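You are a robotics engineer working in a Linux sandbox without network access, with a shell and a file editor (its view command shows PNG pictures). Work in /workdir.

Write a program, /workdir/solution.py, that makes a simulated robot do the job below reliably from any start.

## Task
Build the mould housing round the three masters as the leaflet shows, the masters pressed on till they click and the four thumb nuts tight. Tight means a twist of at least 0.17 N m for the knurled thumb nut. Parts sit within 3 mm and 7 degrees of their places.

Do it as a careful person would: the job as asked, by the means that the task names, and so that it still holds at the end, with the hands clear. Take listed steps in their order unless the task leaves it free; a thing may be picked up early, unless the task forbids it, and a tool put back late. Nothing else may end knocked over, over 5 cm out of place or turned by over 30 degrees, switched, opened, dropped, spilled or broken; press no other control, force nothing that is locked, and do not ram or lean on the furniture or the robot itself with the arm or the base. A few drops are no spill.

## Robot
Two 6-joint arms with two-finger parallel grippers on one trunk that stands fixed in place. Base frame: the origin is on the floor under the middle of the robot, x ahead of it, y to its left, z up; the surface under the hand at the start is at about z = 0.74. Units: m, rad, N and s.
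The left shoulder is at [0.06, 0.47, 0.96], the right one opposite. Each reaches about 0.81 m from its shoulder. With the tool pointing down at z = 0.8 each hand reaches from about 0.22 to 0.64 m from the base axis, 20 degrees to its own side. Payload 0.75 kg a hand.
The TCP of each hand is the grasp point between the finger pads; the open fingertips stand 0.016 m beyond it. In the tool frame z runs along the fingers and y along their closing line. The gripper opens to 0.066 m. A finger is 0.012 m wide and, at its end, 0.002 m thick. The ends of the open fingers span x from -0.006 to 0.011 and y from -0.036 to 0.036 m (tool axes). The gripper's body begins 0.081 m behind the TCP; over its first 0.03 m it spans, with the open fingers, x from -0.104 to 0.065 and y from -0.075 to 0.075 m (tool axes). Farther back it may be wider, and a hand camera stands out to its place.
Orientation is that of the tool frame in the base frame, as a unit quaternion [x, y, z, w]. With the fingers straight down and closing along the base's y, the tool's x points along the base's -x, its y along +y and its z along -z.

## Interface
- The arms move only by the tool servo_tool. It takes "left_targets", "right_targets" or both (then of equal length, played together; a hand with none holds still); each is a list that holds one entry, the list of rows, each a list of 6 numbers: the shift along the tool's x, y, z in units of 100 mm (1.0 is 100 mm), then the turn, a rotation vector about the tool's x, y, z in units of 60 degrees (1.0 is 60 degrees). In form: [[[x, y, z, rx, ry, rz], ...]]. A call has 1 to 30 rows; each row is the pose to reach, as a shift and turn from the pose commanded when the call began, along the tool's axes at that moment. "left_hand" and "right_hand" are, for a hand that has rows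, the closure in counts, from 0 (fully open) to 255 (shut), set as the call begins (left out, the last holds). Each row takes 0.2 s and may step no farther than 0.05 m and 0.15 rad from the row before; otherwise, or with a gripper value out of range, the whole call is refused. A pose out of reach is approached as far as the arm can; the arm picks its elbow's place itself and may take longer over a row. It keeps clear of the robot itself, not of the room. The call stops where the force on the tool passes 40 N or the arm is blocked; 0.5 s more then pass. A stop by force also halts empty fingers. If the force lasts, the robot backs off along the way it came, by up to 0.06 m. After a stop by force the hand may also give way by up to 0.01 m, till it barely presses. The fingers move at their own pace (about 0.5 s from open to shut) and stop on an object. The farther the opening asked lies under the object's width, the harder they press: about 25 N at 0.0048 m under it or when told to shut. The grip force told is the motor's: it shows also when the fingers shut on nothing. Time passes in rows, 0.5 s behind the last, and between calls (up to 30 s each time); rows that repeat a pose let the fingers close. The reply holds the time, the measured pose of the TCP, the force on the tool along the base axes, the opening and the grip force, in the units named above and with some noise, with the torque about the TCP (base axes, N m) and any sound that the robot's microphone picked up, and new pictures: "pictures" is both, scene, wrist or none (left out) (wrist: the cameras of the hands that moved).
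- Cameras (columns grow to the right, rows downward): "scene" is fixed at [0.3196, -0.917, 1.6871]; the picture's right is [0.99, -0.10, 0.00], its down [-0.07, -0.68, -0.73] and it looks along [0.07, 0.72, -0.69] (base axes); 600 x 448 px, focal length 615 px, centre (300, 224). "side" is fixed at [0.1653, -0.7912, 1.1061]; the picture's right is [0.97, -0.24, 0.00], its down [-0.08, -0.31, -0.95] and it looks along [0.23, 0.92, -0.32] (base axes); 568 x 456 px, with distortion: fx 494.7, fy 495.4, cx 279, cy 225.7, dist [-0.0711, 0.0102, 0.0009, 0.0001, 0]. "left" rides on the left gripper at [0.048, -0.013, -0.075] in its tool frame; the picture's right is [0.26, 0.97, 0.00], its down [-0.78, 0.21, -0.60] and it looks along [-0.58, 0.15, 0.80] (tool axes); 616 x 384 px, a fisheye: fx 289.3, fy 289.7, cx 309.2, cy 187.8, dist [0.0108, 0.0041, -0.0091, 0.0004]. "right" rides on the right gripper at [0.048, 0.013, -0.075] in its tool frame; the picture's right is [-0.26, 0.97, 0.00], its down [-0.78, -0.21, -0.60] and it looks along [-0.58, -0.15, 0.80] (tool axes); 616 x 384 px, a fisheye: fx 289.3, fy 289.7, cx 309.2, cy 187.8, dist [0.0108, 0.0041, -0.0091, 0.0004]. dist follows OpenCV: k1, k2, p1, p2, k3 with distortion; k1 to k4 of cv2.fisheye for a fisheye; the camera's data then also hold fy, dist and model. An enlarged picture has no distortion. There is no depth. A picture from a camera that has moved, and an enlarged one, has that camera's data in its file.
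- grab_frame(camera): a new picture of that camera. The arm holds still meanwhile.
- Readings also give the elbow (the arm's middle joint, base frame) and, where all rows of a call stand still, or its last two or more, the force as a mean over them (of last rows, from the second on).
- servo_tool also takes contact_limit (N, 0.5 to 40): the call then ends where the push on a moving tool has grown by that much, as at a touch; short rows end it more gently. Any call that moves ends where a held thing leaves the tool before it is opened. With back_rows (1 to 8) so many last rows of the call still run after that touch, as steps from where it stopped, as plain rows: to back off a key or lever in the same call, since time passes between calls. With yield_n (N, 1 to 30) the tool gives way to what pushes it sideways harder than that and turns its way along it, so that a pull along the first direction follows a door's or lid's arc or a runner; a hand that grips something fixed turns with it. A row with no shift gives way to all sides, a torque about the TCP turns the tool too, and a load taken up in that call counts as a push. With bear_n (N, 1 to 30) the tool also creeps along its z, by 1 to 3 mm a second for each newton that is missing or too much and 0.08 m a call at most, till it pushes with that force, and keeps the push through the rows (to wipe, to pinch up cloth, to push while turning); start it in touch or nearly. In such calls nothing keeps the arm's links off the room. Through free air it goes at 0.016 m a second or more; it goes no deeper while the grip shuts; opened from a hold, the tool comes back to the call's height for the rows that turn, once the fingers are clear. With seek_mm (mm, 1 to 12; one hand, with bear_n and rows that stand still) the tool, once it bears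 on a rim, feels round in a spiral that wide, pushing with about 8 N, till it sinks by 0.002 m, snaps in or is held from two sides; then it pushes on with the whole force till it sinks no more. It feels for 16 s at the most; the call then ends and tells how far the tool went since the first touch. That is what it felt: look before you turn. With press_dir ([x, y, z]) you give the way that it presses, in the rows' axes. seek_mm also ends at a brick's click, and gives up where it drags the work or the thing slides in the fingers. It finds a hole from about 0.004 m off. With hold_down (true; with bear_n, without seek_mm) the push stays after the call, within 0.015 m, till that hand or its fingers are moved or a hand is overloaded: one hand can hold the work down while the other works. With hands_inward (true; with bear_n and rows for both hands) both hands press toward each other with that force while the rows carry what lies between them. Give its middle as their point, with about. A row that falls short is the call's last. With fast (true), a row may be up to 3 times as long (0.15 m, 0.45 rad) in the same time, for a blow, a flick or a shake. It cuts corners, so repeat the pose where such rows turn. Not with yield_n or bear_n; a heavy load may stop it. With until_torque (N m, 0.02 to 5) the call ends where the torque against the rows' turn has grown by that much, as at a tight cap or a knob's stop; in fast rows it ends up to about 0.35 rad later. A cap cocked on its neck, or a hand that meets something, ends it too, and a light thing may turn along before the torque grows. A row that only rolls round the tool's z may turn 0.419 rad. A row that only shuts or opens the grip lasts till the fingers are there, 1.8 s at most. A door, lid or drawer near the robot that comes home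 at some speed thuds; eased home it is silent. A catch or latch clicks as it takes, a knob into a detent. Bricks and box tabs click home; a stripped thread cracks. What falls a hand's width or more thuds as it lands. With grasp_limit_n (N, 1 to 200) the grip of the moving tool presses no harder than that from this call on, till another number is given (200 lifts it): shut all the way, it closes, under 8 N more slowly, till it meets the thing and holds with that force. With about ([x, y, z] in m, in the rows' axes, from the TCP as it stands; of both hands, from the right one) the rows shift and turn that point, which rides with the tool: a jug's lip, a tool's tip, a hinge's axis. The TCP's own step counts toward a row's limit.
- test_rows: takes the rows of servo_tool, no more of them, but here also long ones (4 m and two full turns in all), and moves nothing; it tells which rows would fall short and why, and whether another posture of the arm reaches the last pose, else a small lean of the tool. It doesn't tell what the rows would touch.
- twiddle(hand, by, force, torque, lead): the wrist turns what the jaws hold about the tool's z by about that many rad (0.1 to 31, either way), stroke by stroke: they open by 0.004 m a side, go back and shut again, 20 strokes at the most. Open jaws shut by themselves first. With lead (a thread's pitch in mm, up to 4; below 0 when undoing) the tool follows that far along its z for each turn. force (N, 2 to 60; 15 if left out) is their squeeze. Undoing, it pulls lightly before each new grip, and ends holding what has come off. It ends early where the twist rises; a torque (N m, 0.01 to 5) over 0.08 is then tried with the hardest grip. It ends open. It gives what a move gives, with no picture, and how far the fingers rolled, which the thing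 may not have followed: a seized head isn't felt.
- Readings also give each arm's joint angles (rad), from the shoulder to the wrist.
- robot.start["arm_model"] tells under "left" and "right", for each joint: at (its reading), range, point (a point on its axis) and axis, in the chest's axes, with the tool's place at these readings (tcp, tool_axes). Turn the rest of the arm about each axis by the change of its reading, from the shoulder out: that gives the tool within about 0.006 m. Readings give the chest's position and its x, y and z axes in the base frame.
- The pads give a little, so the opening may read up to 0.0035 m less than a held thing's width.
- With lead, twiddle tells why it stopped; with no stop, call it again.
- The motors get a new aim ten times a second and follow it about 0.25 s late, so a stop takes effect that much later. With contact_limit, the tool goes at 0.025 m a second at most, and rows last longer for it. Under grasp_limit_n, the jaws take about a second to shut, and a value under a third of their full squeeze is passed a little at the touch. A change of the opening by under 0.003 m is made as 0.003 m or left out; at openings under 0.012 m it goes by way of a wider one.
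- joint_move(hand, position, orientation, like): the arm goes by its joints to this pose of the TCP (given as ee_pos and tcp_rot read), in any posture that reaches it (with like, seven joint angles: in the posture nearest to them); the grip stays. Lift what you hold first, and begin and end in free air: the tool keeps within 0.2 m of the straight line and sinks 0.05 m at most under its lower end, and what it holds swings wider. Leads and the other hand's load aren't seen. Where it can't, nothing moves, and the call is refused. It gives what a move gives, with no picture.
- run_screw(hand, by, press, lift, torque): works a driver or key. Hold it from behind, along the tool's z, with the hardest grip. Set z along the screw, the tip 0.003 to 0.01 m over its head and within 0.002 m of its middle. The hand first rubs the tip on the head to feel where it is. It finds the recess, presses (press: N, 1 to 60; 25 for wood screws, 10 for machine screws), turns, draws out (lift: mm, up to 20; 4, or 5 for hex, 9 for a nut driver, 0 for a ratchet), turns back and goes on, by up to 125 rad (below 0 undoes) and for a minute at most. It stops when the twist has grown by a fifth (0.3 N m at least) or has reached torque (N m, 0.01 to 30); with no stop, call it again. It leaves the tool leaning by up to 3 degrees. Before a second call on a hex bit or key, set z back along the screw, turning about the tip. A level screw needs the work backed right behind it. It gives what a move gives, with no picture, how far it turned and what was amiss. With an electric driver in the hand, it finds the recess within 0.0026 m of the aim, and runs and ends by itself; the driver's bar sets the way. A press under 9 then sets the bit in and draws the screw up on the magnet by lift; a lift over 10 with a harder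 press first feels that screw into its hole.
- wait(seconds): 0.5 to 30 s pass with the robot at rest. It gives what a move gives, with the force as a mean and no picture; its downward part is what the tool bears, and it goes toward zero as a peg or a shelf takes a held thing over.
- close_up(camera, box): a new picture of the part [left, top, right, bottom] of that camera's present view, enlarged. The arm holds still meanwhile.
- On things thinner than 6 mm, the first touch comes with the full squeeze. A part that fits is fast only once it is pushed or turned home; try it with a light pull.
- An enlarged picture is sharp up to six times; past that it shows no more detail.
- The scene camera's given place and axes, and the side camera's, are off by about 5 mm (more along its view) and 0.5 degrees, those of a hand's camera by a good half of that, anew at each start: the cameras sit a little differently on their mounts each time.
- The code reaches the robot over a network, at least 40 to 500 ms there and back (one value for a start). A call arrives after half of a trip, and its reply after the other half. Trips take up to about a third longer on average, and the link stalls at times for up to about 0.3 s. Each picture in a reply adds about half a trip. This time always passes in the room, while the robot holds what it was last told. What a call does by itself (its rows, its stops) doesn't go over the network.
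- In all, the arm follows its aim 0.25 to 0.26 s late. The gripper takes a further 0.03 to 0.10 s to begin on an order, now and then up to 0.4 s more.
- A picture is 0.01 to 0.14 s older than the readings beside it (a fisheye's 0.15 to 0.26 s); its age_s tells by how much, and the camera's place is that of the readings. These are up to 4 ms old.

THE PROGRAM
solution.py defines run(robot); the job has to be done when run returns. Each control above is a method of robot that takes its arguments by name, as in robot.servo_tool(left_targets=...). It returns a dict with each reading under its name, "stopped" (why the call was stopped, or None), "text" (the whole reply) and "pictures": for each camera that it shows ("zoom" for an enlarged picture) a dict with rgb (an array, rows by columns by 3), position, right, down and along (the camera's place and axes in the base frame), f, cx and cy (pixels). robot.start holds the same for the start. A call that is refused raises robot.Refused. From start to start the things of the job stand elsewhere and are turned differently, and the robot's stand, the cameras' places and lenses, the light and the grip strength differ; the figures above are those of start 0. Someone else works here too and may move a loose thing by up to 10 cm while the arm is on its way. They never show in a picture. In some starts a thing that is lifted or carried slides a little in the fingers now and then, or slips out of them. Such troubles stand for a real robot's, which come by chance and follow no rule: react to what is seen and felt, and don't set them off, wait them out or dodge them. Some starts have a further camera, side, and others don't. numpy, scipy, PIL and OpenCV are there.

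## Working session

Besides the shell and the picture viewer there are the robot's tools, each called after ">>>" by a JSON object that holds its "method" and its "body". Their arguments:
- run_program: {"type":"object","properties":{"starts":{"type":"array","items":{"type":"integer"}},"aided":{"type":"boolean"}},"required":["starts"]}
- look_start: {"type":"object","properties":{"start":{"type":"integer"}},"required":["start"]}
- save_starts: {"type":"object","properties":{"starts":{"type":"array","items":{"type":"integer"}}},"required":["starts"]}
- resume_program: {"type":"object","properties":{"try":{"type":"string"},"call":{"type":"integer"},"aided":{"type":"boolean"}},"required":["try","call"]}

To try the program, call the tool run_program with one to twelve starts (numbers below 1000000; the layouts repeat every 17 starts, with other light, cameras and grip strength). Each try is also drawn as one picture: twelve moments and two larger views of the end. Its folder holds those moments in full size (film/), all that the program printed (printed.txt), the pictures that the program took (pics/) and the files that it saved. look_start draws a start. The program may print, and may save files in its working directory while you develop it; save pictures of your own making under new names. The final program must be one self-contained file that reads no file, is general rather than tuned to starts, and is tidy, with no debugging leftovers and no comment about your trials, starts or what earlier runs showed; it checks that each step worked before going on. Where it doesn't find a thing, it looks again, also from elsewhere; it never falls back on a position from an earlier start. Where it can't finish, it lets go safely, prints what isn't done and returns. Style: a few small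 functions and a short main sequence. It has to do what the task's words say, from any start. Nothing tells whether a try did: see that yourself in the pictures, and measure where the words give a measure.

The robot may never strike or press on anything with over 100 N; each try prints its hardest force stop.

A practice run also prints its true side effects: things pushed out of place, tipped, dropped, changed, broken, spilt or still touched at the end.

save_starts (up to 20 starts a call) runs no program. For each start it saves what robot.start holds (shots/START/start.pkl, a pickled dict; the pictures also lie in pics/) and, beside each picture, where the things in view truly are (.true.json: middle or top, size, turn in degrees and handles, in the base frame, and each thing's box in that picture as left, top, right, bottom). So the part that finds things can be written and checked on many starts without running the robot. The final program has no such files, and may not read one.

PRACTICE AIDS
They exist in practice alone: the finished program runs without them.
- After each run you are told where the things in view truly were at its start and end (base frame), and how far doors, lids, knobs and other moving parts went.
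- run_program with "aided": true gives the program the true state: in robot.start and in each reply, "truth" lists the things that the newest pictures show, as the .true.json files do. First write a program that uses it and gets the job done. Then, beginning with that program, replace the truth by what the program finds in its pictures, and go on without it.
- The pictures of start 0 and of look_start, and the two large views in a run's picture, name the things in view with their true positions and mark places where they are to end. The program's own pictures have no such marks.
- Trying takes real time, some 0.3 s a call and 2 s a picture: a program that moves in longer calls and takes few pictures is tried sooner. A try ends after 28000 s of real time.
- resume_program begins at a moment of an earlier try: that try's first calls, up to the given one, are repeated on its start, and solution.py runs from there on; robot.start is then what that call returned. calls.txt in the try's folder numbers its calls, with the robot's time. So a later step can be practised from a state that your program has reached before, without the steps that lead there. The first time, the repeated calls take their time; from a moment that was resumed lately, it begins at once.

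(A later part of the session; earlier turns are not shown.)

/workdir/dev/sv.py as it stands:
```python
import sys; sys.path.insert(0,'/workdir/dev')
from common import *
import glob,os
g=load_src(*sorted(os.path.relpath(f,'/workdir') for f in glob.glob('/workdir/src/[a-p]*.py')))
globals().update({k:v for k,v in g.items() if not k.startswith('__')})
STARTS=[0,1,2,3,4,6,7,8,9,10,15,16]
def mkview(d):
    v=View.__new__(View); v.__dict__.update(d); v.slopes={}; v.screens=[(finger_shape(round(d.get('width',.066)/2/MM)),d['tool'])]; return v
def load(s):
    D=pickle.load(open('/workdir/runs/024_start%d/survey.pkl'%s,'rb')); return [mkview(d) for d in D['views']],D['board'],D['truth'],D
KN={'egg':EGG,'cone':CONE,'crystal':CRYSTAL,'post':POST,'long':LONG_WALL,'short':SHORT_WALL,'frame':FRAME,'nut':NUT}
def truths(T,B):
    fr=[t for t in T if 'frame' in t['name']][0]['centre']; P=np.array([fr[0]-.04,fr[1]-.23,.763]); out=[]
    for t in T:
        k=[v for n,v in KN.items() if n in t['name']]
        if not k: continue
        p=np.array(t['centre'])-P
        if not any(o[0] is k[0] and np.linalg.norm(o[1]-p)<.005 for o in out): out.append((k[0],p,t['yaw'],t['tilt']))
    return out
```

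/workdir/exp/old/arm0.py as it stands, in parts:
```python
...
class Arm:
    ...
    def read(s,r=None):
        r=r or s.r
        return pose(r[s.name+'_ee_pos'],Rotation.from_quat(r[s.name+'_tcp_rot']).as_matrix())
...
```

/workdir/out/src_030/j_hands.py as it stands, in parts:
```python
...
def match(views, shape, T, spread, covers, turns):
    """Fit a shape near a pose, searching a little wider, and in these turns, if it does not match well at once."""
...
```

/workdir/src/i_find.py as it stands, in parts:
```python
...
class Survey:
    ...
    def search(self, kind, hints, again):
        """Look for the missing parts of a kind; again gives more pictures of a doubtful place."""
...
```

```bash
cd /workdir && cat src/k_nuts.py src/m_main.py exp/lib.py dev/o.py
```

```text
# ---------------------------------------------------------------- screwing the nuts down

PITCH, NUT_SEAT, FRAME_TOP, NUT_OPENING = 0.8 * MM, 57.5 * MM, 51 * MM, 38 * MM
TIGHT, WRIST_FRICTION, HOLD_DOWN, TURN = 0.17, 0.11, 20, 2 * np.pi


def longest_run(flags):
    edges = np.flatnonzero(np.diff(np.r_[0, flags, 0])).reshape(-1, 2)
    return slice(*max(edges, key=np.ptp, default=(0, 0)))


def stroke_arc(bench, arm, thing, step=2.5 * DEG):
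    """The best clockwise sweep of grasps round a nut's axis: the first grasp, from the nut's middle, and the angle."""
    relief, seated, options = bench.relief(thing), shift(*thing.T[:2, 3], bench.plate[2, 3] + NUT_SEAT), []
    for grasp, _, _ in grasps(0, [(0, 0, 0.5)], (0, 15, 25, 35, 42, 48, 54)):
        lean = round(np.arccos(min(-grasp[2, 2], 1)) / DEG)
        arc = rot_z(-np.arange(0, 2 * TURN, step)) @ grasp @ shift(0 if lean else 3 * MM)
        joints = arm.joints(seated @ arc)
        fine = (arm.slack(seated @ arc) > 0.04) & (arm.slack(shift(z=25 * MM) @ seated @ arc) > 0) & (joints[:, 2] > 0.5)
        fine[1:] &= abs(np.diff(joints, axis=0)).max(1) < 3.3 * step
        fine[fine] = relief.room(shift(z=-1.5 * MM) @ seated @ arc[fine], hand_points(19)) == 3
        run = longest_run(fine)
        spare = max(run.stop - run.start - 1 - int(168 * DEG / step), 0)
        span = (run.stop - run.start - 1 - spare) * step
        options.append((span * np.exp(-lean / 60), arc[run.start + spare // 2], span))
    _, first, span = best_of(options)
    if span < 15 * DEG:
        raise Trouble("the " + arm.name + " hand cannot turn the nut")
    return first, span


def hold_down(bench, arm, sweep):
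    """Press the housing onto the board with the shut fingers on the frame, clear of the other hand's sweep."""
    poses, costs = prodding(arm, bench.relief(), apply(bench.plate, (0, 72 * MM * arm.side, FRAME_TOP)), (15, 30, 45, 55))
    poses, costs = poses[np.isfinite(costs)], costs[np.isfinite(costs)]
    spare = np.min([hand_gap(T, 19, poses) for T in sweep], 0, initial=60 * MM) - 20 * MM
    if not (spare > 0).any():
        raise Trouble("the " + arm.name + " hand cannot hold the housing down")
    approach = Approach(arm, poses[np.argmin(costs + 30 * MM / np.maximum(spare, 1e-9))])
    travel(bench, arm, shift(z=25 * MM) @ approach.goal, 0)
    approach.swoop(0)
    approach.push(-HOLD_DOWN * UP, 5)
    debug_step(approach, "hold")
    if arm.load < HOLD_DOWN / 2 or approach.height < -7 * MM:
        raise Trouble("the " + arm.name + " hand misses the frame")
    return approach


class Strokes:
    """One hand at a nut on its stud: it grips, turns along an arc, lets go and goes back."""

    def __init__(self, bench, arm, slot):
        self.bench, self.arm, self.slot, self.thing = bench, arm, slot, slot.thing
        self.first, self.span = stroke_arc(bench, arm, slot.thing)
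        self.at, self.count, self.idle = self.span / 2, 0, [WRIST_FRICTION] * 2
        self.pace = np.clip(5 / max(np.hypot(*self.first[:2, 2]), 0.1), 7.6, 23) * DEG

    def pose(self, at):
        return pose(self.thing.T[:3, 3]) @ rot_z(-at) @ self.first

    def look(self):
        if not sight(self.bench, self.arm, self.thing, doubt((2.5, 2.5, 0.7), (0.3, 0.3, 0.01))):
            raise Trouble("the nut is not seen on its stud")

    def arrive(self):
        look_at_slot(self.bench, self.arm, self.slot)
        self.look()
        if not sits(self.bench, self.thing, self.slot):
            raise Trouble("the nut is beside its stud")
        approach = Approach(self.arm, self.pose(self.at))
        approach.swoop(10 * MM)
        approach.sink(0.5 * MM, 4 * MM)

    def move(self, end, opening=None):
        """Go to a place on the arc; if the grip is to change, the fingers first get time for that."""
        stops = np.linspace(self.at, end, int(abs(end - self.at) / self.pace) + 2)
        fast, self.at = abs(stops[1] - stops[0]) > 8 * DEG, end
        stops = np.r_[stops[:1].repeat(0 if opening is None else 2), stops[1:]]
        if not self.arm.follow(self.pose(stops), opening, free=bool(opening), fast=fast):
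            raise Trouble("the " + self.arm.name + " arm was stopped at the nut")

    def regrip(self):
        self.move(0, NUT_OPENING)
        if self.count % max(round(TURN / self.span), 2) == 0:
            self.look()
        approach, self.count = Approach(self.arm, self.pose(0)), self.count + 1
        debug_step(approach, "regrip")
        if approach.height < -3 * MM:
            approach.climb(-2.5 * MM)
        if approach.height > 2.5 * MM:
            approach.sink(1 * MM)
        approach.line_up(2 * MM, 2)

    def turn(self, angle):
        """Turn the nut on; gives the twist that then works against the turn, beyond the friction of the joints."""
        if not self.count or self.at > self.span - 4 * DEG or Approach(self.arm, self.pose(self.at)).stray > 4.5 * MM:
            self.regrip()
        angle = min(angle, self.span - self.at)
        self.move(self.at + angle, None if self.at else 0)
        if self.arm.width < 19 * MM:
            raise Trouble("the " + self.arm.name + " hand has lost the nut")
        self.slot.turned += angle
        self.thing.T = shift(z=-angle * PITCH / TURN * (self.slot.turned < 6 * TURN)) @ self.thing.T
        moment = self.arm.reply[self.arm.name + "_moment"][2]
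        if self.slot.turned < 5 * TURN:
            self.idle.append(moment)
        debug_turn(self)
        return moment - np.median(self.idle)

    def tighten(self):
        """Whole strokes while the nut is far from the frame, shorter ones then, and small ones once it bears."""
        while self.slot.turned + self.span < 5.3 * TURN:
            self.turn(self.span)
        twists, efforts, limit = [], 0, max(self.slot.turned, 5 * TURN) + 4 * TURN
        while self.slot.turned < limit and efforts < 60:
            bears = max(twists[-7:], default=0) > 0.09
            twists.append(self.turn((9 if bears else 43) * DEG))
            efforts += bears
            wanted = TIGHT + 0.07 * np.clip(1.5 - efforts / 20, 0, 1)
            if twists[-1] >= wanted and max(twists[:-1], default=0) >= wanted - 0.04:
                debug_wrench(self, twists)
                return
        raise Trouble("the nut does not get tight")

    def leave(self):
        self.arm.follow(self.arm.tool[None], NUT_OPENING, 2)
        Approach(self.arm, self.arm.tool).swoop(25 * MM)


def screw_down(bench, slot):
    """With the other hand holding the housing, run a nut down and tighten it."""
    arm = bench.arms[int(slot.T[1, 3] < 0)]
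    strokes = Strokes(bench, arm, slot)
    park(bench, bench.other(arm))
    travel(bench, arm, shift(z=25 * MM) @ strokes.pose(strokes.at), NUT_OPENING)
    holder = hold_down(bench, bench.other(arm), strokes.pose(np.linspace(0, strokes.span, 16)))
    strokes.arrive()
    strokes.tighten()
    strokes.leave()
    strokes.look()
    holder.ease()
    holder.swoop(25 * MM)


# ---------------------------------------------------------------- the job

def get_ready(bench):
    """Find the base plate, calibrate both arms on it and find all the parts."""
    left, right = bench.arms
    park(bench, right)
    bench.calibration = Calibration(bench.arms, find_plate(bench, left))
    bench.board = bench.plate = bench.calibration.plate
    for arm in bench.arms:
        park(bench, bench.other(arm))
        calibrate(bench, arm)
    take_stock(bench)


def loose(bench, kind):
    return [thing for thing in bench.things if thing.kind is kind and thing.slot is None]


def fit_between_posts(bench, slot):
    """Set a wall's slot midway between its two posts as they truly stand."""
    posts = apply(inv(bench.plate), [thing.T[:3, 3] for thing in bench.things if thing.kind is POST])
    ends = apply(slot.T, np.outer((1, -1), (0, slot.kind.half[1], 0)))
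    a, b = posts[np.linalg.norm(posts - ends[:, None], axis=2).argmin(1)]
    slot.T = shift(*(a + b)[:2] / 2, slot.T[2, 3]) @ rot_z(np.arctan2(*(a - b)[1::-1]) - np.pi / 2)


def move_aside(bench, thing):
    """Lay a part down somewhere else, where it is in nobody's way and easy to take."""
    plan = Plan(bench, thing, next(slot for slot in bench.slots[::-1] if slot.kind is thing.kind), detour=True)
    cost, arm, *grasp = plan.first_grasp()
    debug_plan(thing, cost, arm, *grasp)
    if cost < np.inf:
        pick(bench, arm, thing, *grasp)
        put_down(bench, arm, plan.next_move(arm)[1])
    return cost < np.inf


def fetch_early(bench):
    """Bring forward the parts that the growing housing would shut off from the hands."""
    for thing in loose(bench, POST) + loose(bench, NUT):
        if thing.T[0, 3] < bench.plate[0, 3] - 0.06 or gap(thing.T, bench.plate)[0] > 0.2:
            continue
        last = max(k for k, slot in enumerate(bench.slots) if slot.kind is thing.kind)
        to_come = [Thing(slot.kind, bench.plate @ slot.T) for slot in bench.slots[:last] if slot.thing is None]
        now, later = (pick_costs(bench, bench.relief(thing, also=also), thing).min() for also in ([], to_come))
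        if later > now + 3:
            move_aside(bench, thing)


def make_room(bench, thing):
    """Move aside the loose neighbour that is most in the way of grasping a part; tells whether there was one."""
    near = [t for t in bench.things if t is not thing and t.slot is None and t.kind.topple and gap(t.T, thing.T)[0] < 0.15]
    near.sort(key=lambda t: -np.isfinite(pick_costs(bench, bench.relief(thing, t), thing)).sum())
    return any(move_aside(bench, t) for t in near[:2])


def carry(bench, thing, slot):
    """Take a part into its slot, gripping it anew on the way as often as it takes; gives the last approach."""
    for _ in range(7):
        if not any(arm.held for arm in bench.arms):
            plan = Plan(bench, thing, slot)
            cost, arm, *grasp = plan.first_grasp()
            debug_plan(thing, cost, arm, *grasp)
            if cost == np.inf and make_room(bench, thing):
                continue
            if cost == np.inf:
                break
            pick(bench, arm, thing, *grasp)
        move, goal = plan.next_move(arm)
        debug_move(arm, move, goal)
        if move == "seat":
            return insert(bench, arm, slot, goal)
        if move == "pass":
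            arm = hand_over(bench, arm, *goal)
        else:
            put_down(bench, arm, goal)
    raise Trouble("no way is found to take the " + thing.kind.name + " to its place")


def seat(bench, slot):
    """Put a part into its slot, let it go and see that it stays."""
    if not loose(bench, slot.kind):
        raise Trouble("no " + slot.kind.name + " is found")
    fetch_early(bench)
    things = loose(bench, slot.kind)
    thing = things[0] if len(things) == 1 else min(things, key=lambda thing: Plan(bench, thing, slot).first_grasp()[0])
    approach, slot.turned = carry(bench, thing, slot), 0
    if slot.kind in MASTERS:
        push_till_click(bench, approach, 24)
    let_go(bench, approach.arm)
    if slot.kind is NUT:
        look_at_slot(bench, approach.arm, slot)
    seats = bench.plate @ slot.T @ thing.kind.likes
    thing.T = seats[gap(seats, thing.T)[1].argmin()]
    if not sight(bench, approach.arm, thing, doubt((1.2, 1.2, 0.2), (0.3, 0.3, 2))) or not sits(bench, thing, slot):
        raise Trouble("the " + slot.kind.name + " is not seen in its place")
    return thing


def fill(bench, slot):
    """One line of the leaflet: the part in its place and, if it is to be, pressed on or screwed tight."""
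    if slot.kind in WALLS:
        fit_between_posts(bench, slot)
    slot.thing = next((thing for thing in loose(bench, slot.kind) if sits(bench, thing, slot)), None) or seat(bench, slot)
    slot.thing.slot = slot
    if slot.kind in MASTERS and not clicked(bench):
        press_home(bench, slot.thing)
        if not clicked(bench):
            raise Trouble("the " + slot.kind.name + " does not click")
    if slot.kind is NUT:
        screw_down(bench, slot)
    slot.done = True


def set_aside(bench, arm):
    """Lay what a hand still holds on the nearest free place that it can reach."""
    thing = arm.held
    Approach(arm, arm.tool).climb(25 * MM)
    relief, level = bench.relief(thing), settled(bench, thing.kind, arm.tool @ arm.hold)
    level = pose((0, 0, level[2, 3] - apply(level, thing.kind.shape.corners)[:, 2].min()), level[:3, :3])
    poses = (free_spots(bench, relief)[:, None] @ rot_z(np.arange(24) * 15 * DEG) @ level).reshape(-1, 4, 4)
    costs = strain(arm, relief, poses @ inv(arm.hold), arm.width) + 9 * (relief.room(shift(z=MM) @ poses, thing.kind.shape.skin(4 * MM)) < 3)
    put_down(bench, arm, poses[costs.argmin()])


def free_hands(bench):
    """Let go of everything safely and take both hands out of the way."""
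    for arm in sorted(bench.arms, key=lambda arm: -arm.width):
        if arm.holding:
            with contextlib.suppress(Trouble):
                set_aside(bench, arm)
        arm.held = None
        if gap(arm.tool, rest_pose(arm))[0] > 0.03:
            arm.grip(min(arm.width + 14 * MM, OPENING) if arm.width > MM else 0)
            arm.follow(arm.way(arm.tool, raised(arm, arm.tool, 0.06), 10 * MM), free=False)
    for arm in sorted(bench.arms, key=lambda arm: -arm.tool[2, 3]):
        park(bench, arm)


def persist(bench, step, *arguments, tries=5):
    """Do a step; after a mishap free the hands, look at everything anew and try again."""
    for arm in bench.arms:
        arm.unlucky.clear()
    for attempt in range(tries):
        try:
            if attempt:
                free_hands(bench)
            if attempt and not bench.blind:
                take_stock(bench)
            return step(bench, *arguments)
        except (Trouble, bench.robot.Refused) as trouble:
            print("Mishap:", trouble)
            for arm in bench.arms:
                arm.unlucky.append(arm.tool)
            debug_trouble(bench)
    raise Trouble("too many mishaps")


def run(robot):
    bench = Bench(robot)
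    try:
        persist(bench, get_ready, tries=3)
        for slot in bench.slots:
            persist(bench, fill, slot)
    except Trouble:
        print("Not done:", ", ".join(slot.kind.name for slot in bench.slots if not slot.done))
    with contextlib.suppress(Trouble):
        persist(bench, free_hands, tries=2)


import pickle, time, os, traceback
np.set_printoptions(precision=1,suppress=True,linewidth=200)
KINDS={'egg':EGG,'cone':CONE,'crystal':CRYSTAL,'post':POST,'long':LONG_WALL,'short':SHORT_WALL,'frame':FRAME,'nut':NUT}
def v6(T): return to_vector(T)*([1000]*3+[1/DEG]*3)
class Counted:
    def __init__(s,robot,n=0): s.r,s.n,s.start,s.Refused=robot,n,robot.start,robot.Refused; s.t=robot.start['time']; s.truth=None
    def __getattr__(s,k):
        f=getattr(s.r,k)
        def g(**kw):
            s.n+=1; r=f(**kw); s.t=r.get('time',s.t)
            if r.get('stopped'): log('   STOP',k,r['stopped'],[l for l in r['text'].split('\n') if not l.startswith(('left_','right_','chest','time','left joints','right joints'))])
            for l in r['text'].split('\n'):
                if l.startswith('heard'): log('   ',l)
            return r
        return g
BENCH=[None]; _init=Bench.__init__
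def init(self,robot): _init(self,robot); BENCH[0]=self
Bench.__init__=init
ROB=[None]; LOG=open('log.txt','w',buffering=1)
def log(*a): print('[%d %.0f]'%(ROB[0].n,ROB[0].t),*a,file=LOG)
def save_state(bench,slots,f):
    pickle.dump(dict(n=bench.robot.n,plate=bench.plate,droop=[a.droop for a in bench.arms],cal=(bench.calibration.x,bench.calibration.eyes,bench.calibration.sightings),arms=[(a.errors,a.eye,a.aim,a.hold,bench.things.index(a.held) if a.held else None) for a in bench.arms],
      things=[(t.kind.name,t.T,None if t.slot is None else slots.index(t.slot)) for t in bench.things],slots=[(s.T,s.done) for s in slots],pics={k:v for k,v in bench.robot.start['pictures'].items() if k in('left','right')}),open(f,'wb'))
def load_state(robot,f):
    S=pickle.load(open(f,'rb')); robot.start['pictures']=S['pics']; robot.n=S.get('n',0); b=Bench(robot); b.blind=False; slots=b.slots
    b.calibration=Calibration(b.arms,np.eye(4)); b.calibration.x,b.calibration.eyes,b.calibration.sightings=S['cal']
    b.board=b.calibration.plate; b.plate=S.get('plate',b.board)
    for s,(T,d) in zip(slots,S.get('slots',[])): s.T,s.done=T,d
    for a,d in zip(b.arms,S.get('droop',[])): a.droop=d
    for n,T,sl in S['things']:
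        t=Thing([k for k in KINDS.values() if k.name==n][0],T); b.things.append(t)
        if sl is not None: t.slot=slots[sl]; slots[sl].thing=t
    for a,(e,eye,aim,hold,k) in zip(b.arms,S['arms']): a.errors,a.eye,a.aim,a.hold=e,eye,aim,hold; a.held=None if k is None else b.things[k]; a.adrift=False
    return b,slots
NS=[0]
def snap(view,items=(),tag=''):
    im=view.rgb[...,::-1].copy()
    for k,(shape,T) in enumerate(items):
        e,at,n=visible_edges(view,shape,T,[x for x in items if x[1] is not T],limit=1500)
        for p in at: cv2.circle(im,(int(p[0]*16),int(p[1]*16)),10,[(255,0,255),(0,255,255),(255,255,0)][k%3],-1,cv2.LINE_AA,4)
    cv2.putText(im,tag,(5,18),0,.6,(0,0,255),2); NS[0]+=1; cv2.imwrite('s%03d.jpg'%NS[0],im)
def rel(bench,T):
    R=inv(bench.board)@T; return np.r_[R[:3,3]*1000,np.arccos(np.clip(R[2,2],-1,1))/DEG,np.arctan2(*(R[1::-1,2] if abs(R[2,2])<.9 else R[1::-1,0]))/DEG]
def err(arm,T): return np.r_[(arm.tool[:3,3]-T[:3,3])*1000,v6(arm.tool@inv(T))[3:]]
def truth(bench,thing):
    tr=bench.robot.grab_frame(camera='scene').get('truth') or []
    key=[n for n,v in KINDS.items() if v is thing.kind][0]; c=[t for t in tr if key in t['name']]
    if not c: return None
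    P=np.round((bench.board[:3,3]-(.47,.04,.763))/.05)*.05+(.47,.04,.763)
    t=min(c,key=lambda t:np.linalg.norm(t['centre']-P-rel(bench,thing.T)[:3]*MM))
    return np.r_[(t['centre']-P)*1000,t['tilt'],t['yaw']]
OBS=[]
def keep(view): return {k:v for k,v in vars(view).items() if k not in('screens','slopes')}
def debug_fit(bench,arm,view,thing,fit):
    tag='%d %s %s'%(NS[0]+1,thing.kind.name,'held' if arm.held is thing else '')
    snap(view,[(thing.kind.shape,fit.T)],tag); log('  ',tag,'fit',rel(bench,fit.T),'sup %.2f'%fit.support,fit.count,'change',v6(inv(thing.T)@fit.T))
    pickle.dump(dict(kind=thing.kind.name,T=fit.T,T0=thing.T,held=arm.held is thing,view=keep(view),width=arm.width,tool=arm.tool,plate=bench.plate,things=[(t.kind.name,t.T) for t in bench.things if t is not thing],board=bench.board),open('o%03d.pkl'%NS[0],'wb'))
def debug_plate(bench,view,fit,covers,shape):
    sc=view.screens; view.screens=sc+covers; snap(view,[(shape,fit.T)],'%d plate'%(NS[0]+1)); view.screens=sc; log('  ',NS[0],'plate' if shape is PLATE else 'byframe',rel(bench,fit.T),'sup %.2f'%fit.support,fit.count)
def debug_step(ap,tag): (steplog if tag=='regrip' else log)('    %s h %.1f stray %.2f load %.1f w %.1f'%(tag,ap.height*1000,ap.stray*1000,ap.arm.load,ap.arm.width*1000))
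STEPS=open('steps.txt','w',buffering=1)
def steplog(s): print('[%d]'%ROB[0].n,s,file=STEPS)
_step=Approach.step
def step(self,rise,gain=.6):
    _step(self,rise,gain); a=self.arm; steplog('%s dz %.1f h %.1f miss %s rot %s load %.1f w %.1f'%(a.name[0],rise*1000,self.height*1000,(apply(a.tool,self.focus)-apply(self.goal,self.focus))[:2]*1000,v6(a.tool@inv(self.goal))[3:],a.load,a.width*1000))
Approach.step=step
def debug_turn(s):
    a=s.arm; r=a.reply; M=np.array(r[a.name+'_moment']); o=s.bench.other(a).name
    steplog('   turn %.0f at %.0f %s Mv %.2f w %.1f ff %.0f F %s hold %.0f'%(s.slot.turned/DEG,s.at/DEG,err(a,s.pose(s.at)),M[2],a.width*1000,r[a.name+'_finger_force'],np.array(r[a.name+'_force']),r[o+'_force'][2]))
def debug_wrench(s,tw): log('   TIGHT idle %.3f:'%np.median(s.idle),' '.join('%.0f'%(100*t) for t in tw),'turned %.0f'%(s.slot.turned/DEG),s.arm.name,'span %.0f'%(s.span/DEG),'lean %.0f'%(np.arccos(min(-s.first[2,2],1))/DEG))
def debug_stock(bench,survey):
    log('STOCK',len(survey.views),'views; missing',[(k.name,missing(bench,k)) for k in KIT if missing(bench,k)],'cpu %.0f'%time.process_time())
    log('   '+'; '.join('%s %s'%(t.kind.name,rel(bench,t.T).round().astype(int).tolist()) for t in bench.things if t.slot is None))
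    pickle.dump(dict(views=[keep(w)|dict(tool=w.screens[0][1]) for w in survey.views],board=bench.board,plate=bench.plate,things=[(t.kind.name,t.T,t.slot is not None) for t in bench.things]),open('survey%d.pkl'%bench.robot.n,'wb'))
def debug_plan(thing,cost,arm,skew,like,number): log(' plan',thing.kind.name,rel(BENCH[0],thing.T).round(),'skew %.0f'%(skew/DEG) if skew else '','cost %.1f'%cost,arm.name,'angle %.0f w %.0f'%(np.arccos(-thing.kind.grasps[number][2,2])/DEG,thing.kind.widths[number]/MM),'cpu %.0f'%time.process_time())
def debug_move(arm,move,goal): goal=goal[0] if move=='pass' else goal; log('  ',move,arm.name,'lean %.0f'%(np.arccos(np.clip(-(goal@inv(arm.hold))[2,2],-1,1))/DEG),v6(goal)[:3])
def debug_trouble(bench):
    log('TROUBLE',' < '.join('%s:%d'%(f.name,f.lineno) for f in traceback.extract_tb(sys.exc_info()[2])[::-1]),sys.exc_info()[1]); TROUBLES.append(1)
    if len(TROUBLES)>MAXTROUBLE: raise SystemError('enough')
import sys
TROUBLES=[]; MAXTROUBLE=8; RESUME=None; LAST=99
def run(robot):
    robot=ROB[0]=Counted(robot)
    try:
        if RESUME: bench,slots=load_state(robot,'/workdir/runs/'+RESUME.replace('#',os.getcwd().split('start')[-1].split('_')[0].split('/')[0]))
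        else:
            bench=Bench(robot); slots=bench.slots; persist(bench,get_ready,tries=3); C=bench.calibration; log('plate',v6(bench.plate),'res %.2f'%np.std(C.misses(C.x)[31:]))
        for k,slot in enumerate(slots):
            if k>LAST: break
            if slot.done: continue
            save_state(bench,slots,'state%d.pkl'%k); log('=== slot',k,slot.kind.name)
            persist(bench,fill,slot)
        save_state(bench,slots,'state%d.pkl'%(k+(k<=LAST)))
        persist(bench,free_hands,tries=2); log('DONE'); print('DONE')
    except (Trouble,SystemError) as e: log('GAVE UP',e); print('GAVE UP at',k)
    print('calls',robot.n,'time %.0f'%robot.t,'cpu %.0f'%time.process_time())
exec(open('/workdir/dev/sv.py').read())
def obs(run,n):
    o=pickle.load(open('/workdir/runs/%s/o%03d.pkl'%(run,n),'rb')); o['v']=mkview(dict(o['view'],tool=o['tool'],width=o['width'])); o['k']=[k for k in KIT if k.name==o['kind']][0]; return o
def bench_for(B,P=None):
    b=Bench.__new__(Bench); b.board=B; b.plate=B if P is None else P; b.things=[]; b.arms=[]; b.blind=False; return b
def survey(f):
    D=pickle.load(open('/workdir/runs/'+f,'rb')); b=bench_for(D['board'],D['plate']); S=Survey(b); S.add([mkview(d) for d in D['views']]); return b,S,D
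def rel(B,T):
    R=inv(B)@T; return np.r_[R[:3,3]*1000,np.arccos(np.clip(R[2,2],-1,1))/DEG,np.arctan2(*(R[1::-1,2] if abs(R[2,2])<.9 else R[1::-1,0]))/DEG]
```

```bash
cd /workdir && python3 - <<'E'
import re,glob
for run in sorted(glob.glob('runs/030_start*')):
    L=open(run+'/log.txt').read().split('\n'); S=open(run+'/steps.txt').read().split('\n')
    nut=False
    for l in L:
        if '=== slot' in l: nut='nut' in l
        if nut and ' gate ' in l: g=int(re.match(r'\[(\d+)',l)[1])
        if nut and ' end ' in l:
            e=int(re.match(r'\[(\d+)',l)[1])
            rows=[s for s in S if s and g-1<=int(re.match(r'\[(\d+)',s)[1])<=e]
            out=[]
            for s in rows:
                m=re.search(r'dz (\S+) h (\S+) miss \[\s*(\S+)\s+(\S+)\s*\].*load (\S+)',s)
                if m: out.append('%s/%.1f/%.0f'%(m[2],(float(m[3])**2+float(m[4].strip(']'))**2)**.5,float(m[5])))
            print(run[-2:],e,' '.join(out))
E
```

```text
34 968 1.4/0.6/4 1.4/0.6/3 1.4/0.6/3 1.5/0.4/4 1.3/0.5/10 1.2/0.7/11 1.3/0.6/4
34 1081 2.7/0.9/2 1.8/0.3/2 0.3/0.5/3 0.1/0.3/5 0.1/0.3/6 0.2/0.3/6 0.1/0.3/9 0.2/0.2/2
34 1194 1.1/1.4/4 1.1/1.2/8 1.0/1.1/9 1.0/1.0/10 0.8/0.6/13 1.0/0.8/13 1.0/0.7/6
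35 892 3.1/0.9/-1 3.2/0.8/-0 3.3/1.1/-0 3.3/1.3/0 3.7/1.6/1 2.3/2.2/2 1.4/2.1/1 0.3/1.6/-0 0.3/1.6/3 0.4/1.4/2 0.3/1.4/3 0.3/1.3/3 0.3/1.3/6 0.4/1.1/0
35 1015 1.2/1.0/1 1.3/0.4/1 1.1/0.3/2 0.1/0.5/4 -0.0/0.4/5 -0.0/0.3/7 -0.1/0.2/8 -0.1/0.1/9 -0.0/0.2/4
35 1141 4.7/2.3/-2 5.6/0.3/-2 5.8/0.7/-1 5.8/2.0/-0 6.1/2.7/-0 5.4/0.9/-1 5.4/1.5/1 5.1/1.3/2 2.1/2.4/1 1.5/0.8/2 1.3/0.7/4 1.2/0.6/5 1.1/0.4/8 1.1/0.4/9 1.1/0.2/10 1.4/0.6/0
35 1227 3.1/0.5/2 3.0/0.6/1 1.9/1.0/1 1.2/0.5/2 0.9/1.3/2 -0.6/0.6/3 -1.5/0.7/1 -4.9/1.8/1
36 925 1.1/0.8/0 1.0/0.7/0 1.0/0.6/2 0.8/0.4/2 1.1/1.4/2 -0.4/2.3/3 -0.6/3.0/6 -0.5/3.1/5 -0.6/3.2/5 -0.6/3.3/6 -0.4/1.6/3
36 1000 5.3/1.3/2 3.5/0.4/2 3.4/0.6/2 1.5/0.4/4 1.5/0.5/6 1.4/0.5/7 1.4/0.6/9 1.2/0.9/11 1.6/0.6/-2
36 1283 4.6/0.5/-1 4.5/0.4/0 4.4/0.5/1 2.4/1.3/1 2.4/0.2/2 1.3/0.4/2 -0.2/0.5/4 -0.4/0.6/8 -0.4/0.7/10 -0.4/0.8/11 -0.3/0.6/2
36 1421 4.1/0.9/-2 4.4/0.9/-2 3.9/0.2/-3 4.1/0.4/-1 4.4/0.7/-1 4.8/0.4/-1 5.3/1.3/-1 4.1/1.7/-1 4.3/2.2/0 2.5/0.6/0 1.5/0.4/-1 1.5/0.3/1 1.5/1.2/0 1.4/1.5/1 -0.6/1.3/2 -0.6/0.7/2 -0.6/0.7/4 -2.3/0.5/4 -2.4/0.4/6 -2.4/0.3/5 -2.8/0.4/11 -2.7/0.3/4
37 1010 0.9/1.0/2 0.8/1.1/1 0.6/0.9/2 0.5/0.8/4 0.4/0.6/5 -0.6/0.5/6 -0.7/0.5/7 -0.7/0.6/8 -0.8/0.8/9 -0.5/3.0/8 -0.4/3.1/6
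37 1136 1.3/0.6/3 1.3/0.6/4 1.3/0.7/3 1.3/0.7/4 1.3/0.8/6 1.2/0.7/8 1.2/0.8/9 1.3/0.8/2
37 1250 5.2/0.5/-2 5.2/0.4/-1 5.3/0.4/-0 5.6/1.3/1 5.4/0.8/1 4.7/0.9/1 3.7/0.6/0 3.6/0.8/1 3.3/0.5/2 1.3/0.4/-1 0.6/0.5/7 0.6/0.5/8 0.6/0.4/5 0.6/0.5/6 0.8/0.4/-2
37 1347 1.6/0.9/1 1.7/0.4/2 1.7/0.6/1 1.6/1.6/2 0.5/1.4/2 -1.0/0.7/2 -2.6/0.4/2 -8.2/3.4/1
38 915 1.4/1.6/0 2.0/0.4/1 2.4/0.7/1 2.8/1.9/1 0.5/0.2/5 0.5/0.2/5 0.5/0.2/7 0.4/0.4/8 0.3/0.7/11 0.5/0.6/3
38 1050 3.2/0.6/1 3.2/0.5/2 3.1/0.6/2 1.2/0.7/2 0.3/0.5/2 0.3/0.6/5 0.2/0.6/7 0.2/0.7/7 0.1/0.8/9 0.3/0.7/2
38 1168 6.0/0.8/-2 5.9/0.3/-2 6.1/0.4/-3 6.3/0.2/-0 6.7/0.9/-0 7.1/2.7/0 5.9/1.1/0 5.0/0.7/1 2.9/1.9/-1 1.6/1.0/4 1.5/1.0/3 1.5/0.9/4 1.6/0.8/7 1.4/0.5/9 1.5/0.7/3
40 1289 0.2/0.5/4 0.0/0.4/8 0.0/0.3/9 0.0/0.3/9 -0.0/0.4/10 -0.0/0.5/12 -0.0/0.6/10 -0.4/1.6/10 -0.4/1.8/10 -0.4/1.9/11 -0.4/2.0/12 -0.9/3.6/12 -0.9/3.6/11 -0.8/3.6/11 -0.9/3.8/13 -0.9/3.9/14 -0.8/3.8/8
41 849 4.1/1.1/-0 4.1/0.9/-0 3.5/0.4/2 3.5/0.1/2 3.4/0.1/2 3.4/0.1/5 3.4/0.1/1
41 869 2.9/0.7/0 2.9/0.5/-2 2.8/0.5/1 2.8/0.5/2 2.8/0.5/3 2.8/0.4/6 2.8/0.5/-2
41 994 5.1/0.1/1 4.7/0.0/1 3.8/0.2/1 3.0/0.1/0 2.9/0.2/1 2.4/0.7/1 2.4/0.6/2 2.3/0.2/4 2.3/0.3/4 2.1/1.5/4 2.1/2.1/6 1.8/2.8/7 0.7/3.0/7 0.7/3.1/9 0.5/3.6/11 0.6/3.6/6
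41 1074 10.7/0.8/6 10.7/0.8/6 10.7/0.8/6 10.5/0.9/6 10.5/1.2/7 10.4/1.3/8 10.3/1.4/10 10.6/0.4/4
41 1098 9.2/0.9/1 9.2/0.8/2 9.2/0.4/4 9.2/0.5/4 9.1/0.9/4 9.1/1.3/5 9.1/1.7/7 8.9/1.0/2
42 1095 4.4/1.1/1 1.9/0.2/2 1.8/0.0/2 0.8/0.1/1 0.7/0.1/3 0.7/0.0/3 0.7/0.4/6 0.8/0.5/8 0.7/0.4/-0
42 1223 2.7/1.0/2 2.1/0.2/3 2.0/0.1/2 1.5/0.2/1 0.4/0.4/6 0.4/0.3/7 0.4/0.2/7 0.4/0.2/6 0.4/0.1/8 0.5/0.1/2
42 1347 5.1/1.1/0 4.4/0.2/-1 4.4/0.2/-0 4.5/0.8/1 4.0/1.0/1 3.9/1.4/3 3.2/0.4/3 3.2/0.5/6 3.2/0.5/5 3.2/0.4/6 3.2/0.4/7 3.2/0.3/0
42 1362 6.3/1.5/1 3.9/0.4/1 3.3/0.6/5 3.2/0.6/8 3.3/0.6/4 3.3/0.6/5 3.4/0.6/-4
42 1394 7.0/1.1/-2 7.1/1.1/-1 7.2/1.2/-1 7.3/1.1/-0 7.3/1.0/2 7.2/0.9/2 6.0/0.9/3 5.9/0.9/5 5.9/0.9/7 5.9/0.9/9 5.9/1.0/10 5.9/0.6/0
42 1421 15.4/31.4/-0 15.1/23.8/2 15.6/12.1/-0 15.5/12.2/2 15.4/12.0/3 14.2/12.0/6 14.4/11.8/4 14.4/11.5/3 14.8/10.4/5 14.7/10.2/8 14.8/4.2/3
43 943 5.0/0.4/1 4.8/0.4/2 4.2/0.7/2 1.2/0.3/2 1.2/0.4/5 1.1/0.5/6 1.1/0.4/10 1.1/0.4/10 1.2/0.4/-1
43 1076 1.8/1.0/-0 3.0/0.1/-0 3.1/0.3/-0 3.1/1.2/1 2.6/2.2/2 1.3/2.6/1 0.1/1.3/3 0.0/1.4/4 -1.5/1.4/2 -2.8/1.6/3 -3.0/1.6/5 -3.9/2.4/8 -4.1/2.5/6 -4.1/2.4/7 -4.1/2.7/9 -4.3/2.9/9
43 1153 5.3/0.7/2 2.7/0.2/2 0.5/0.6/3 0.4/0.4/5 0.4/0.4/6 0.4/0.4/7 0.3/0.3/11 0.5/0.4/0
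43 1345 4.8/1.2/3 4.8/1.2/5 4.8/1.1/3 4.7/1.1/6 4.6/1.2/7 4.5/1.2/9 4.6/0.7/2
45 996 2.0/2.1/-3 3.7/1.6/-3 4.0/1.3/-0 4.6/1.5/-0 4.3/2.0/-1 4.6/2.6/-1 3.4/1.8/2 3.5/1.8/3 3.5/1.9/4 3.5/1.9/4 2.8/0.8/0 1.8/1.1/7 1.7/1.1/6 1.7/1.0/10 1.7/1.1/9 1.6/1.0/10 1.8/0.9/3
45 1115 5.2/0.8/-2 3.7/0.4/-1 2.9/0.4/-2 3.0/0.2/-1 3.0/0.6/-0 3.1/0.7/0 3.2/0.8/1 3.4/1.1/0 3.4/1.4/1 3.2/1.2/1 1.3/0.8/2 0.0/0.4/1 -0.9/0.5/2 -1.0/0.5/4 -1.0/0.4/5 -1.0/0.4/7 -1.0/0.3/9 -1.1/0.2/2
45 1202 -0.9/0.3/-0 -0.9/0.3/-1 -0.9/0.4/0 -0.6/1.0/0 -1.6/1.6/2 -2.5/1.6/3 -5.7/0.1/1
```

```bash
cd /workdir && cat dev/t_cal3.py | head -60; cat dev/t_fake.py; cat dev/t_seq.py; cat dev/ed.py
```

```text
exec(open('/workdir/dev/t_cal2.py').read().split('for s in map')[0])
def solve(self,rounds=6):
    for softness in np.geomspace(60,6,rounds):
        miss=self.misses(self.x)
        rates=np.array([self.misses(self.x+1e-6*step)-miss for step in np.eye(len(self.x))]).T/1e-6
        w=np.r_[np.ones(31),(1/(1+(miss[31:].reshape(-1,6)**2).sum(1)/softness**2)).repeat(6)]
        self.x=self.x-np.linalg.solve(rates.T@(rates*w[:,None]),rates.T@(miss*w))
for s in map(int,sys.argv[1:]):
    run='030_start%d'%s; S=pickle.load(open('runs/%s/state0.pkl'%run,'rb'))
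    arms=[types.SimpleNamespace(shoulder=np.array([.06,.47*k,.96]),eye=np.eye(4),side=k) for k in (1,-1)]
    for loose in (0,1):
        C=Calibration(arms,np.eye(4)); C.x,C.eyes,sg=S['cal']; C.sightings=[list(x) for x in sg]
        if loose: C.SPREAD=np.r_[np.full(6,.03),np.full(3,1.5*MM),np.full(3,3*MM),np.full(3,.004)]
        solve(C); m=C.misses(C.x)[31:].reshape(-1,6); E=C.x[4:].reshape(-1,15)
        print(s,loose,'z %.1f'%(C.x[2]*1000),np.linalg.norm(m,axis=1),E[:,9:12].ravel()*1000 if loose else '')
"""kinematic fake robot: catches Python errors and estimates sim time"""
__name__='x'
exec(open('/workdir/dev/sv.py').read())
import time
L=pickle.load(open('/workdir/out/layouts.pkl','rb')); K={k.name:k for k in KIT}
class Fake:
    class Refused(Exception): pass
    def __init__(s):
        s.start=pickle.load(open('/workdir/shots/5/start.pkl','rb')); s.r={k:v for k,v in s.start.items() if k!='pictures'}; s.r['text']=''; s.r['stopped']=None; s.t=0; s.n=0; s.grip={}
        s.T={n:pose(s.r[n+'_ee_pos'],Rotation.from_quat(s.r[n+'_tcp_rot']).as_matrix()) for n in('left','right')}
    def out(s):
        for n in s.T:
            T=s.T[n]; a=s.b.arms[n=='right']; q=backward(a.shoulder,T); reach=np.hypot(*(T[:3,3]-HAND*T[:3,2]-a.shoulder)[:2]); T=forward(a.shoulder,q-(WEIGHT[0]+reach*WEIGHT[1]))
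            s.r[n+'_force']=[0,0,0]
            if s.r[n+'_width']<.001 and s.pressing:
                lo=s.b.plate[2,3]+FRAME_TOP+.004-apply(T,FINGERTIP)[2]
                if lo>0: T=shift(z=lo)@T; s.r[n+'_force']=[0,0,22]
            s.r[n+'_ee_pos']=T[:3,3]; s.r[n+'_tcp_rot']=Rotation.from_matrix(T[:3,:3]).as_quat(); s.r[n+'_moment']=[0,0,.11+np.clip((s.slot.turned/DEG-2150)*.002,0,.3)+np.random.randn()*.02]
        s.n+=1; s.r['text']='heard: snap'; return dict(s.r)
    def servo_tool(s,fast=False,**kw):
        for n in s.T:
            if n+'_targets' in kw:
                rows=np.array(kw[n+'_targets'][0])*np.repeat([.1,np.pi/3],3); P=np.r_[[np.eye(4)],from_vector(rows)]; d,a=gap(P[:-1],P[1:])
                assert len(rows)<=30 and d.max()<.05*(1+2*fast) and a.max()<.15*(1+2*fast),(d,a); assert (np.linalg.norm(np.diff(rows[:,3:],axis=0),axis=1)<1).all(),'wrap'
                s.T[n]=s.T[n]@P[-1]; s.t+=.2*len(rows)+.8
            if n+'_hand' in kw: s.r[n+'_width']=max(.066*(1-kw[n+'_hand']/255),s.grip.get(n,0))
        return s.out()
    def joint_move(s,hand,position,orientation,like): s.T[hand]=pose(position,Rotation.from_quat(orientation).as_matrix()); return s.out()
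for name in 'fit step plate turn wrench stock plan move trouble'.split(): g['debug_'+name]=lambda *a:0
_pick,_close,_hd,_lg,_tight=pick,close_on,hold_down,let_go,Strokes.tighten
def close_on(arm,thing,like,number): arm.robot.grip[arm.name]=thing.kind.widths[number]-.0015; _close(arm,thing,like,number); arm.robot.grip[arm.name]=0
def hold_down(b,arm,sweep): b.robot.pressing=True; return _hd(b,arm,sweep)
def tighten(s):
    r=s.arm.robot; r.grip[s.arm.name]=.0221; t=r.t; _tight(s); r.grip[s.arm.name]=0; r.pressing=False; print('   nut',s.arm.name,'span %.0f pace %.0f turned %.0f time %.0f'%(s.span/DEG,s.pace/DEG,s.slot.turned/DEG,r.t-t))
Strokes.tighten=tighten
_unv=unveiling
def unveiling(arm,T,p): U=_unv(arm,T,p); print('   unveil %.0f'%(gap(T,U)[0]*1000),end=''); return U
_sink=Approach.sink
Approach.sink=lambda s,level,step=3*MM:_sink(s,max(level,0),step)
g.update(sight=lambda *a,**k:True,look_at_slot=lambda *a:0,close_on=close_on,hold_down=hold_down,unveiling=unveiling)
for s in map(int,sys.argv[1:]):
    r=Fake(); b=r.b=Bench(r); r.pressing=False; B=pose(np.round((L[s][0][:3,3]-(.47,.04,.763))/.05)*.05+(.47,.04,.763)); b.board=b.plate=B; b.blind=False; b.things=[Thing(K[n],B@inv(L[s][0])@T) for n,T in L[s][1]]
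    if s==1: t=[t for t in b.things if t.kind is SHORT_WALL][0]; t.T=b.board@shift(-.12,-.05,-.01)@rot_y(np.pi/2)
    r.slot=b.slots[0]; b.things,keep=[],b.things; free_hands(b); b.things=keep
    for k,slot in enumerate(b.slots):
        r.slot=slot
        try: fill(b,slot)
        except Trouble as e: print(s,k,'TROUBLE',e); raise
        if k in(11,15): print(s,'slot',k,'calls',r.n,'time %.0f'%r.t,flush=True)
    free_hands(b)
exec(open('/workdir/dev/sv.py').read())
import time
L=pickle.load(open('/workdir/out/layouts.pkl','rb')); K={k.name:k for k in KIT}
class R: start=pickle.load(open('/workdir/shots/5/start.pkl','rb'))
def mkbench(s):
    b=Bench(R); B=pose(np.round((L[s][0][:3,3]-(.47,.04,.763))/.05)*.05+(.47,.04,.763)); b.board=b.plate=B; b.blind=False; b.things=[Thing(K[n],B@inv(L[s][0])@T) for n,T in L[s][1]]
    for a in b.arms: a.reply=dict(a.reply)
    return b
def rel(bench,T):
    R=inv(bench.board)@T; return np.r_[R[:3,3]*1000,np.arccos(np.clip(R[2,2],-1,1))/DEG,np.arctan2(*(R[1::-1,2] if abs(R[2,2])<.9 else R[1::-1,0]))/DEG].round().astype(int).tolist()
OUT=[]
def pick(b,a,t,skew,l,n): a.held=t; a.hold=inv(t.kind.grasps[n]); a.reply[a.name+'_width']=t.kind.widths[n]-.0015; OUT.append(a.name[0]+'%.0f'%(np.arccos(-t.kind.grasps[n][2,2])/DEG)+'*'*int(t.kind.risks[n]>0)+'~'*int(skew!=0))
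def put_down(b,a,T): a.held.T=settled(b,a.held.kind,T); a.held=None; OUT.append('.')
def hand_over(b,a,T,l,n): t=a.held; a.held=None; OUT.append('>'); pick(b,b.other(a),t,0,l,n); return b.other(a)
def insert(b,a,slot,T): a.held.T=b.plate@T; a.held=None
def debug_plan(t,c,*a): OUT.append(' %s(%.0f)'%(t.kind.name[:4],c)+(str(rel(B_[0],t.T)) if c==np.inf else ''))
B_=[0]
g.update(pick=pick,put_down=put_down,hand_over=hand_over,insert=insert,debug_plan=debug_plan,debug_move=lambda *a:0)
def sim(b,slot):
    OUT.clear(); B_[0]=b; fetch_early(b)
    ts=loose(b,slot.kind); t=ts[0] if len(ts)==1 else min(ts,key=lambda t:Plan(b,t,slot).first_grasp()[0])
    try: carry(b,t,slot)
    except Trouble as e: OUT.append(' FAIL '+str(e))
    for a in b.arms: a.held=None
    t.T=b.plate@slot.T; t.slot=slot; slot.thing=t
    return ''.join(OUT)
if __name__=='__main__':
  for s in (map(int,sys.argv[1:]) if sys.argv[1:] else sorted(L)):
    b=mkbench(s); t0=time.time(); print(s,' |'.join(sim(b,slot) for slot in b.slots),'%.0fs'%(time.time()-t0),flush=True)
def sub(f,a,b,n=1):
    s=open(f).read()
    if s.count(a)<1: print('NOT FOUND',f,repr(a[:70])); return
    open(f,'w').write(s.replace(a,b) if n==0 else s.replace(a,b,n))
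def cut(f,start,end,new=''):
    s=open(f).read(); i=s.index(start); j=s.index(end,i) if end else len(s); open(f,'w').write(s[:i]+new+s[j:])
```

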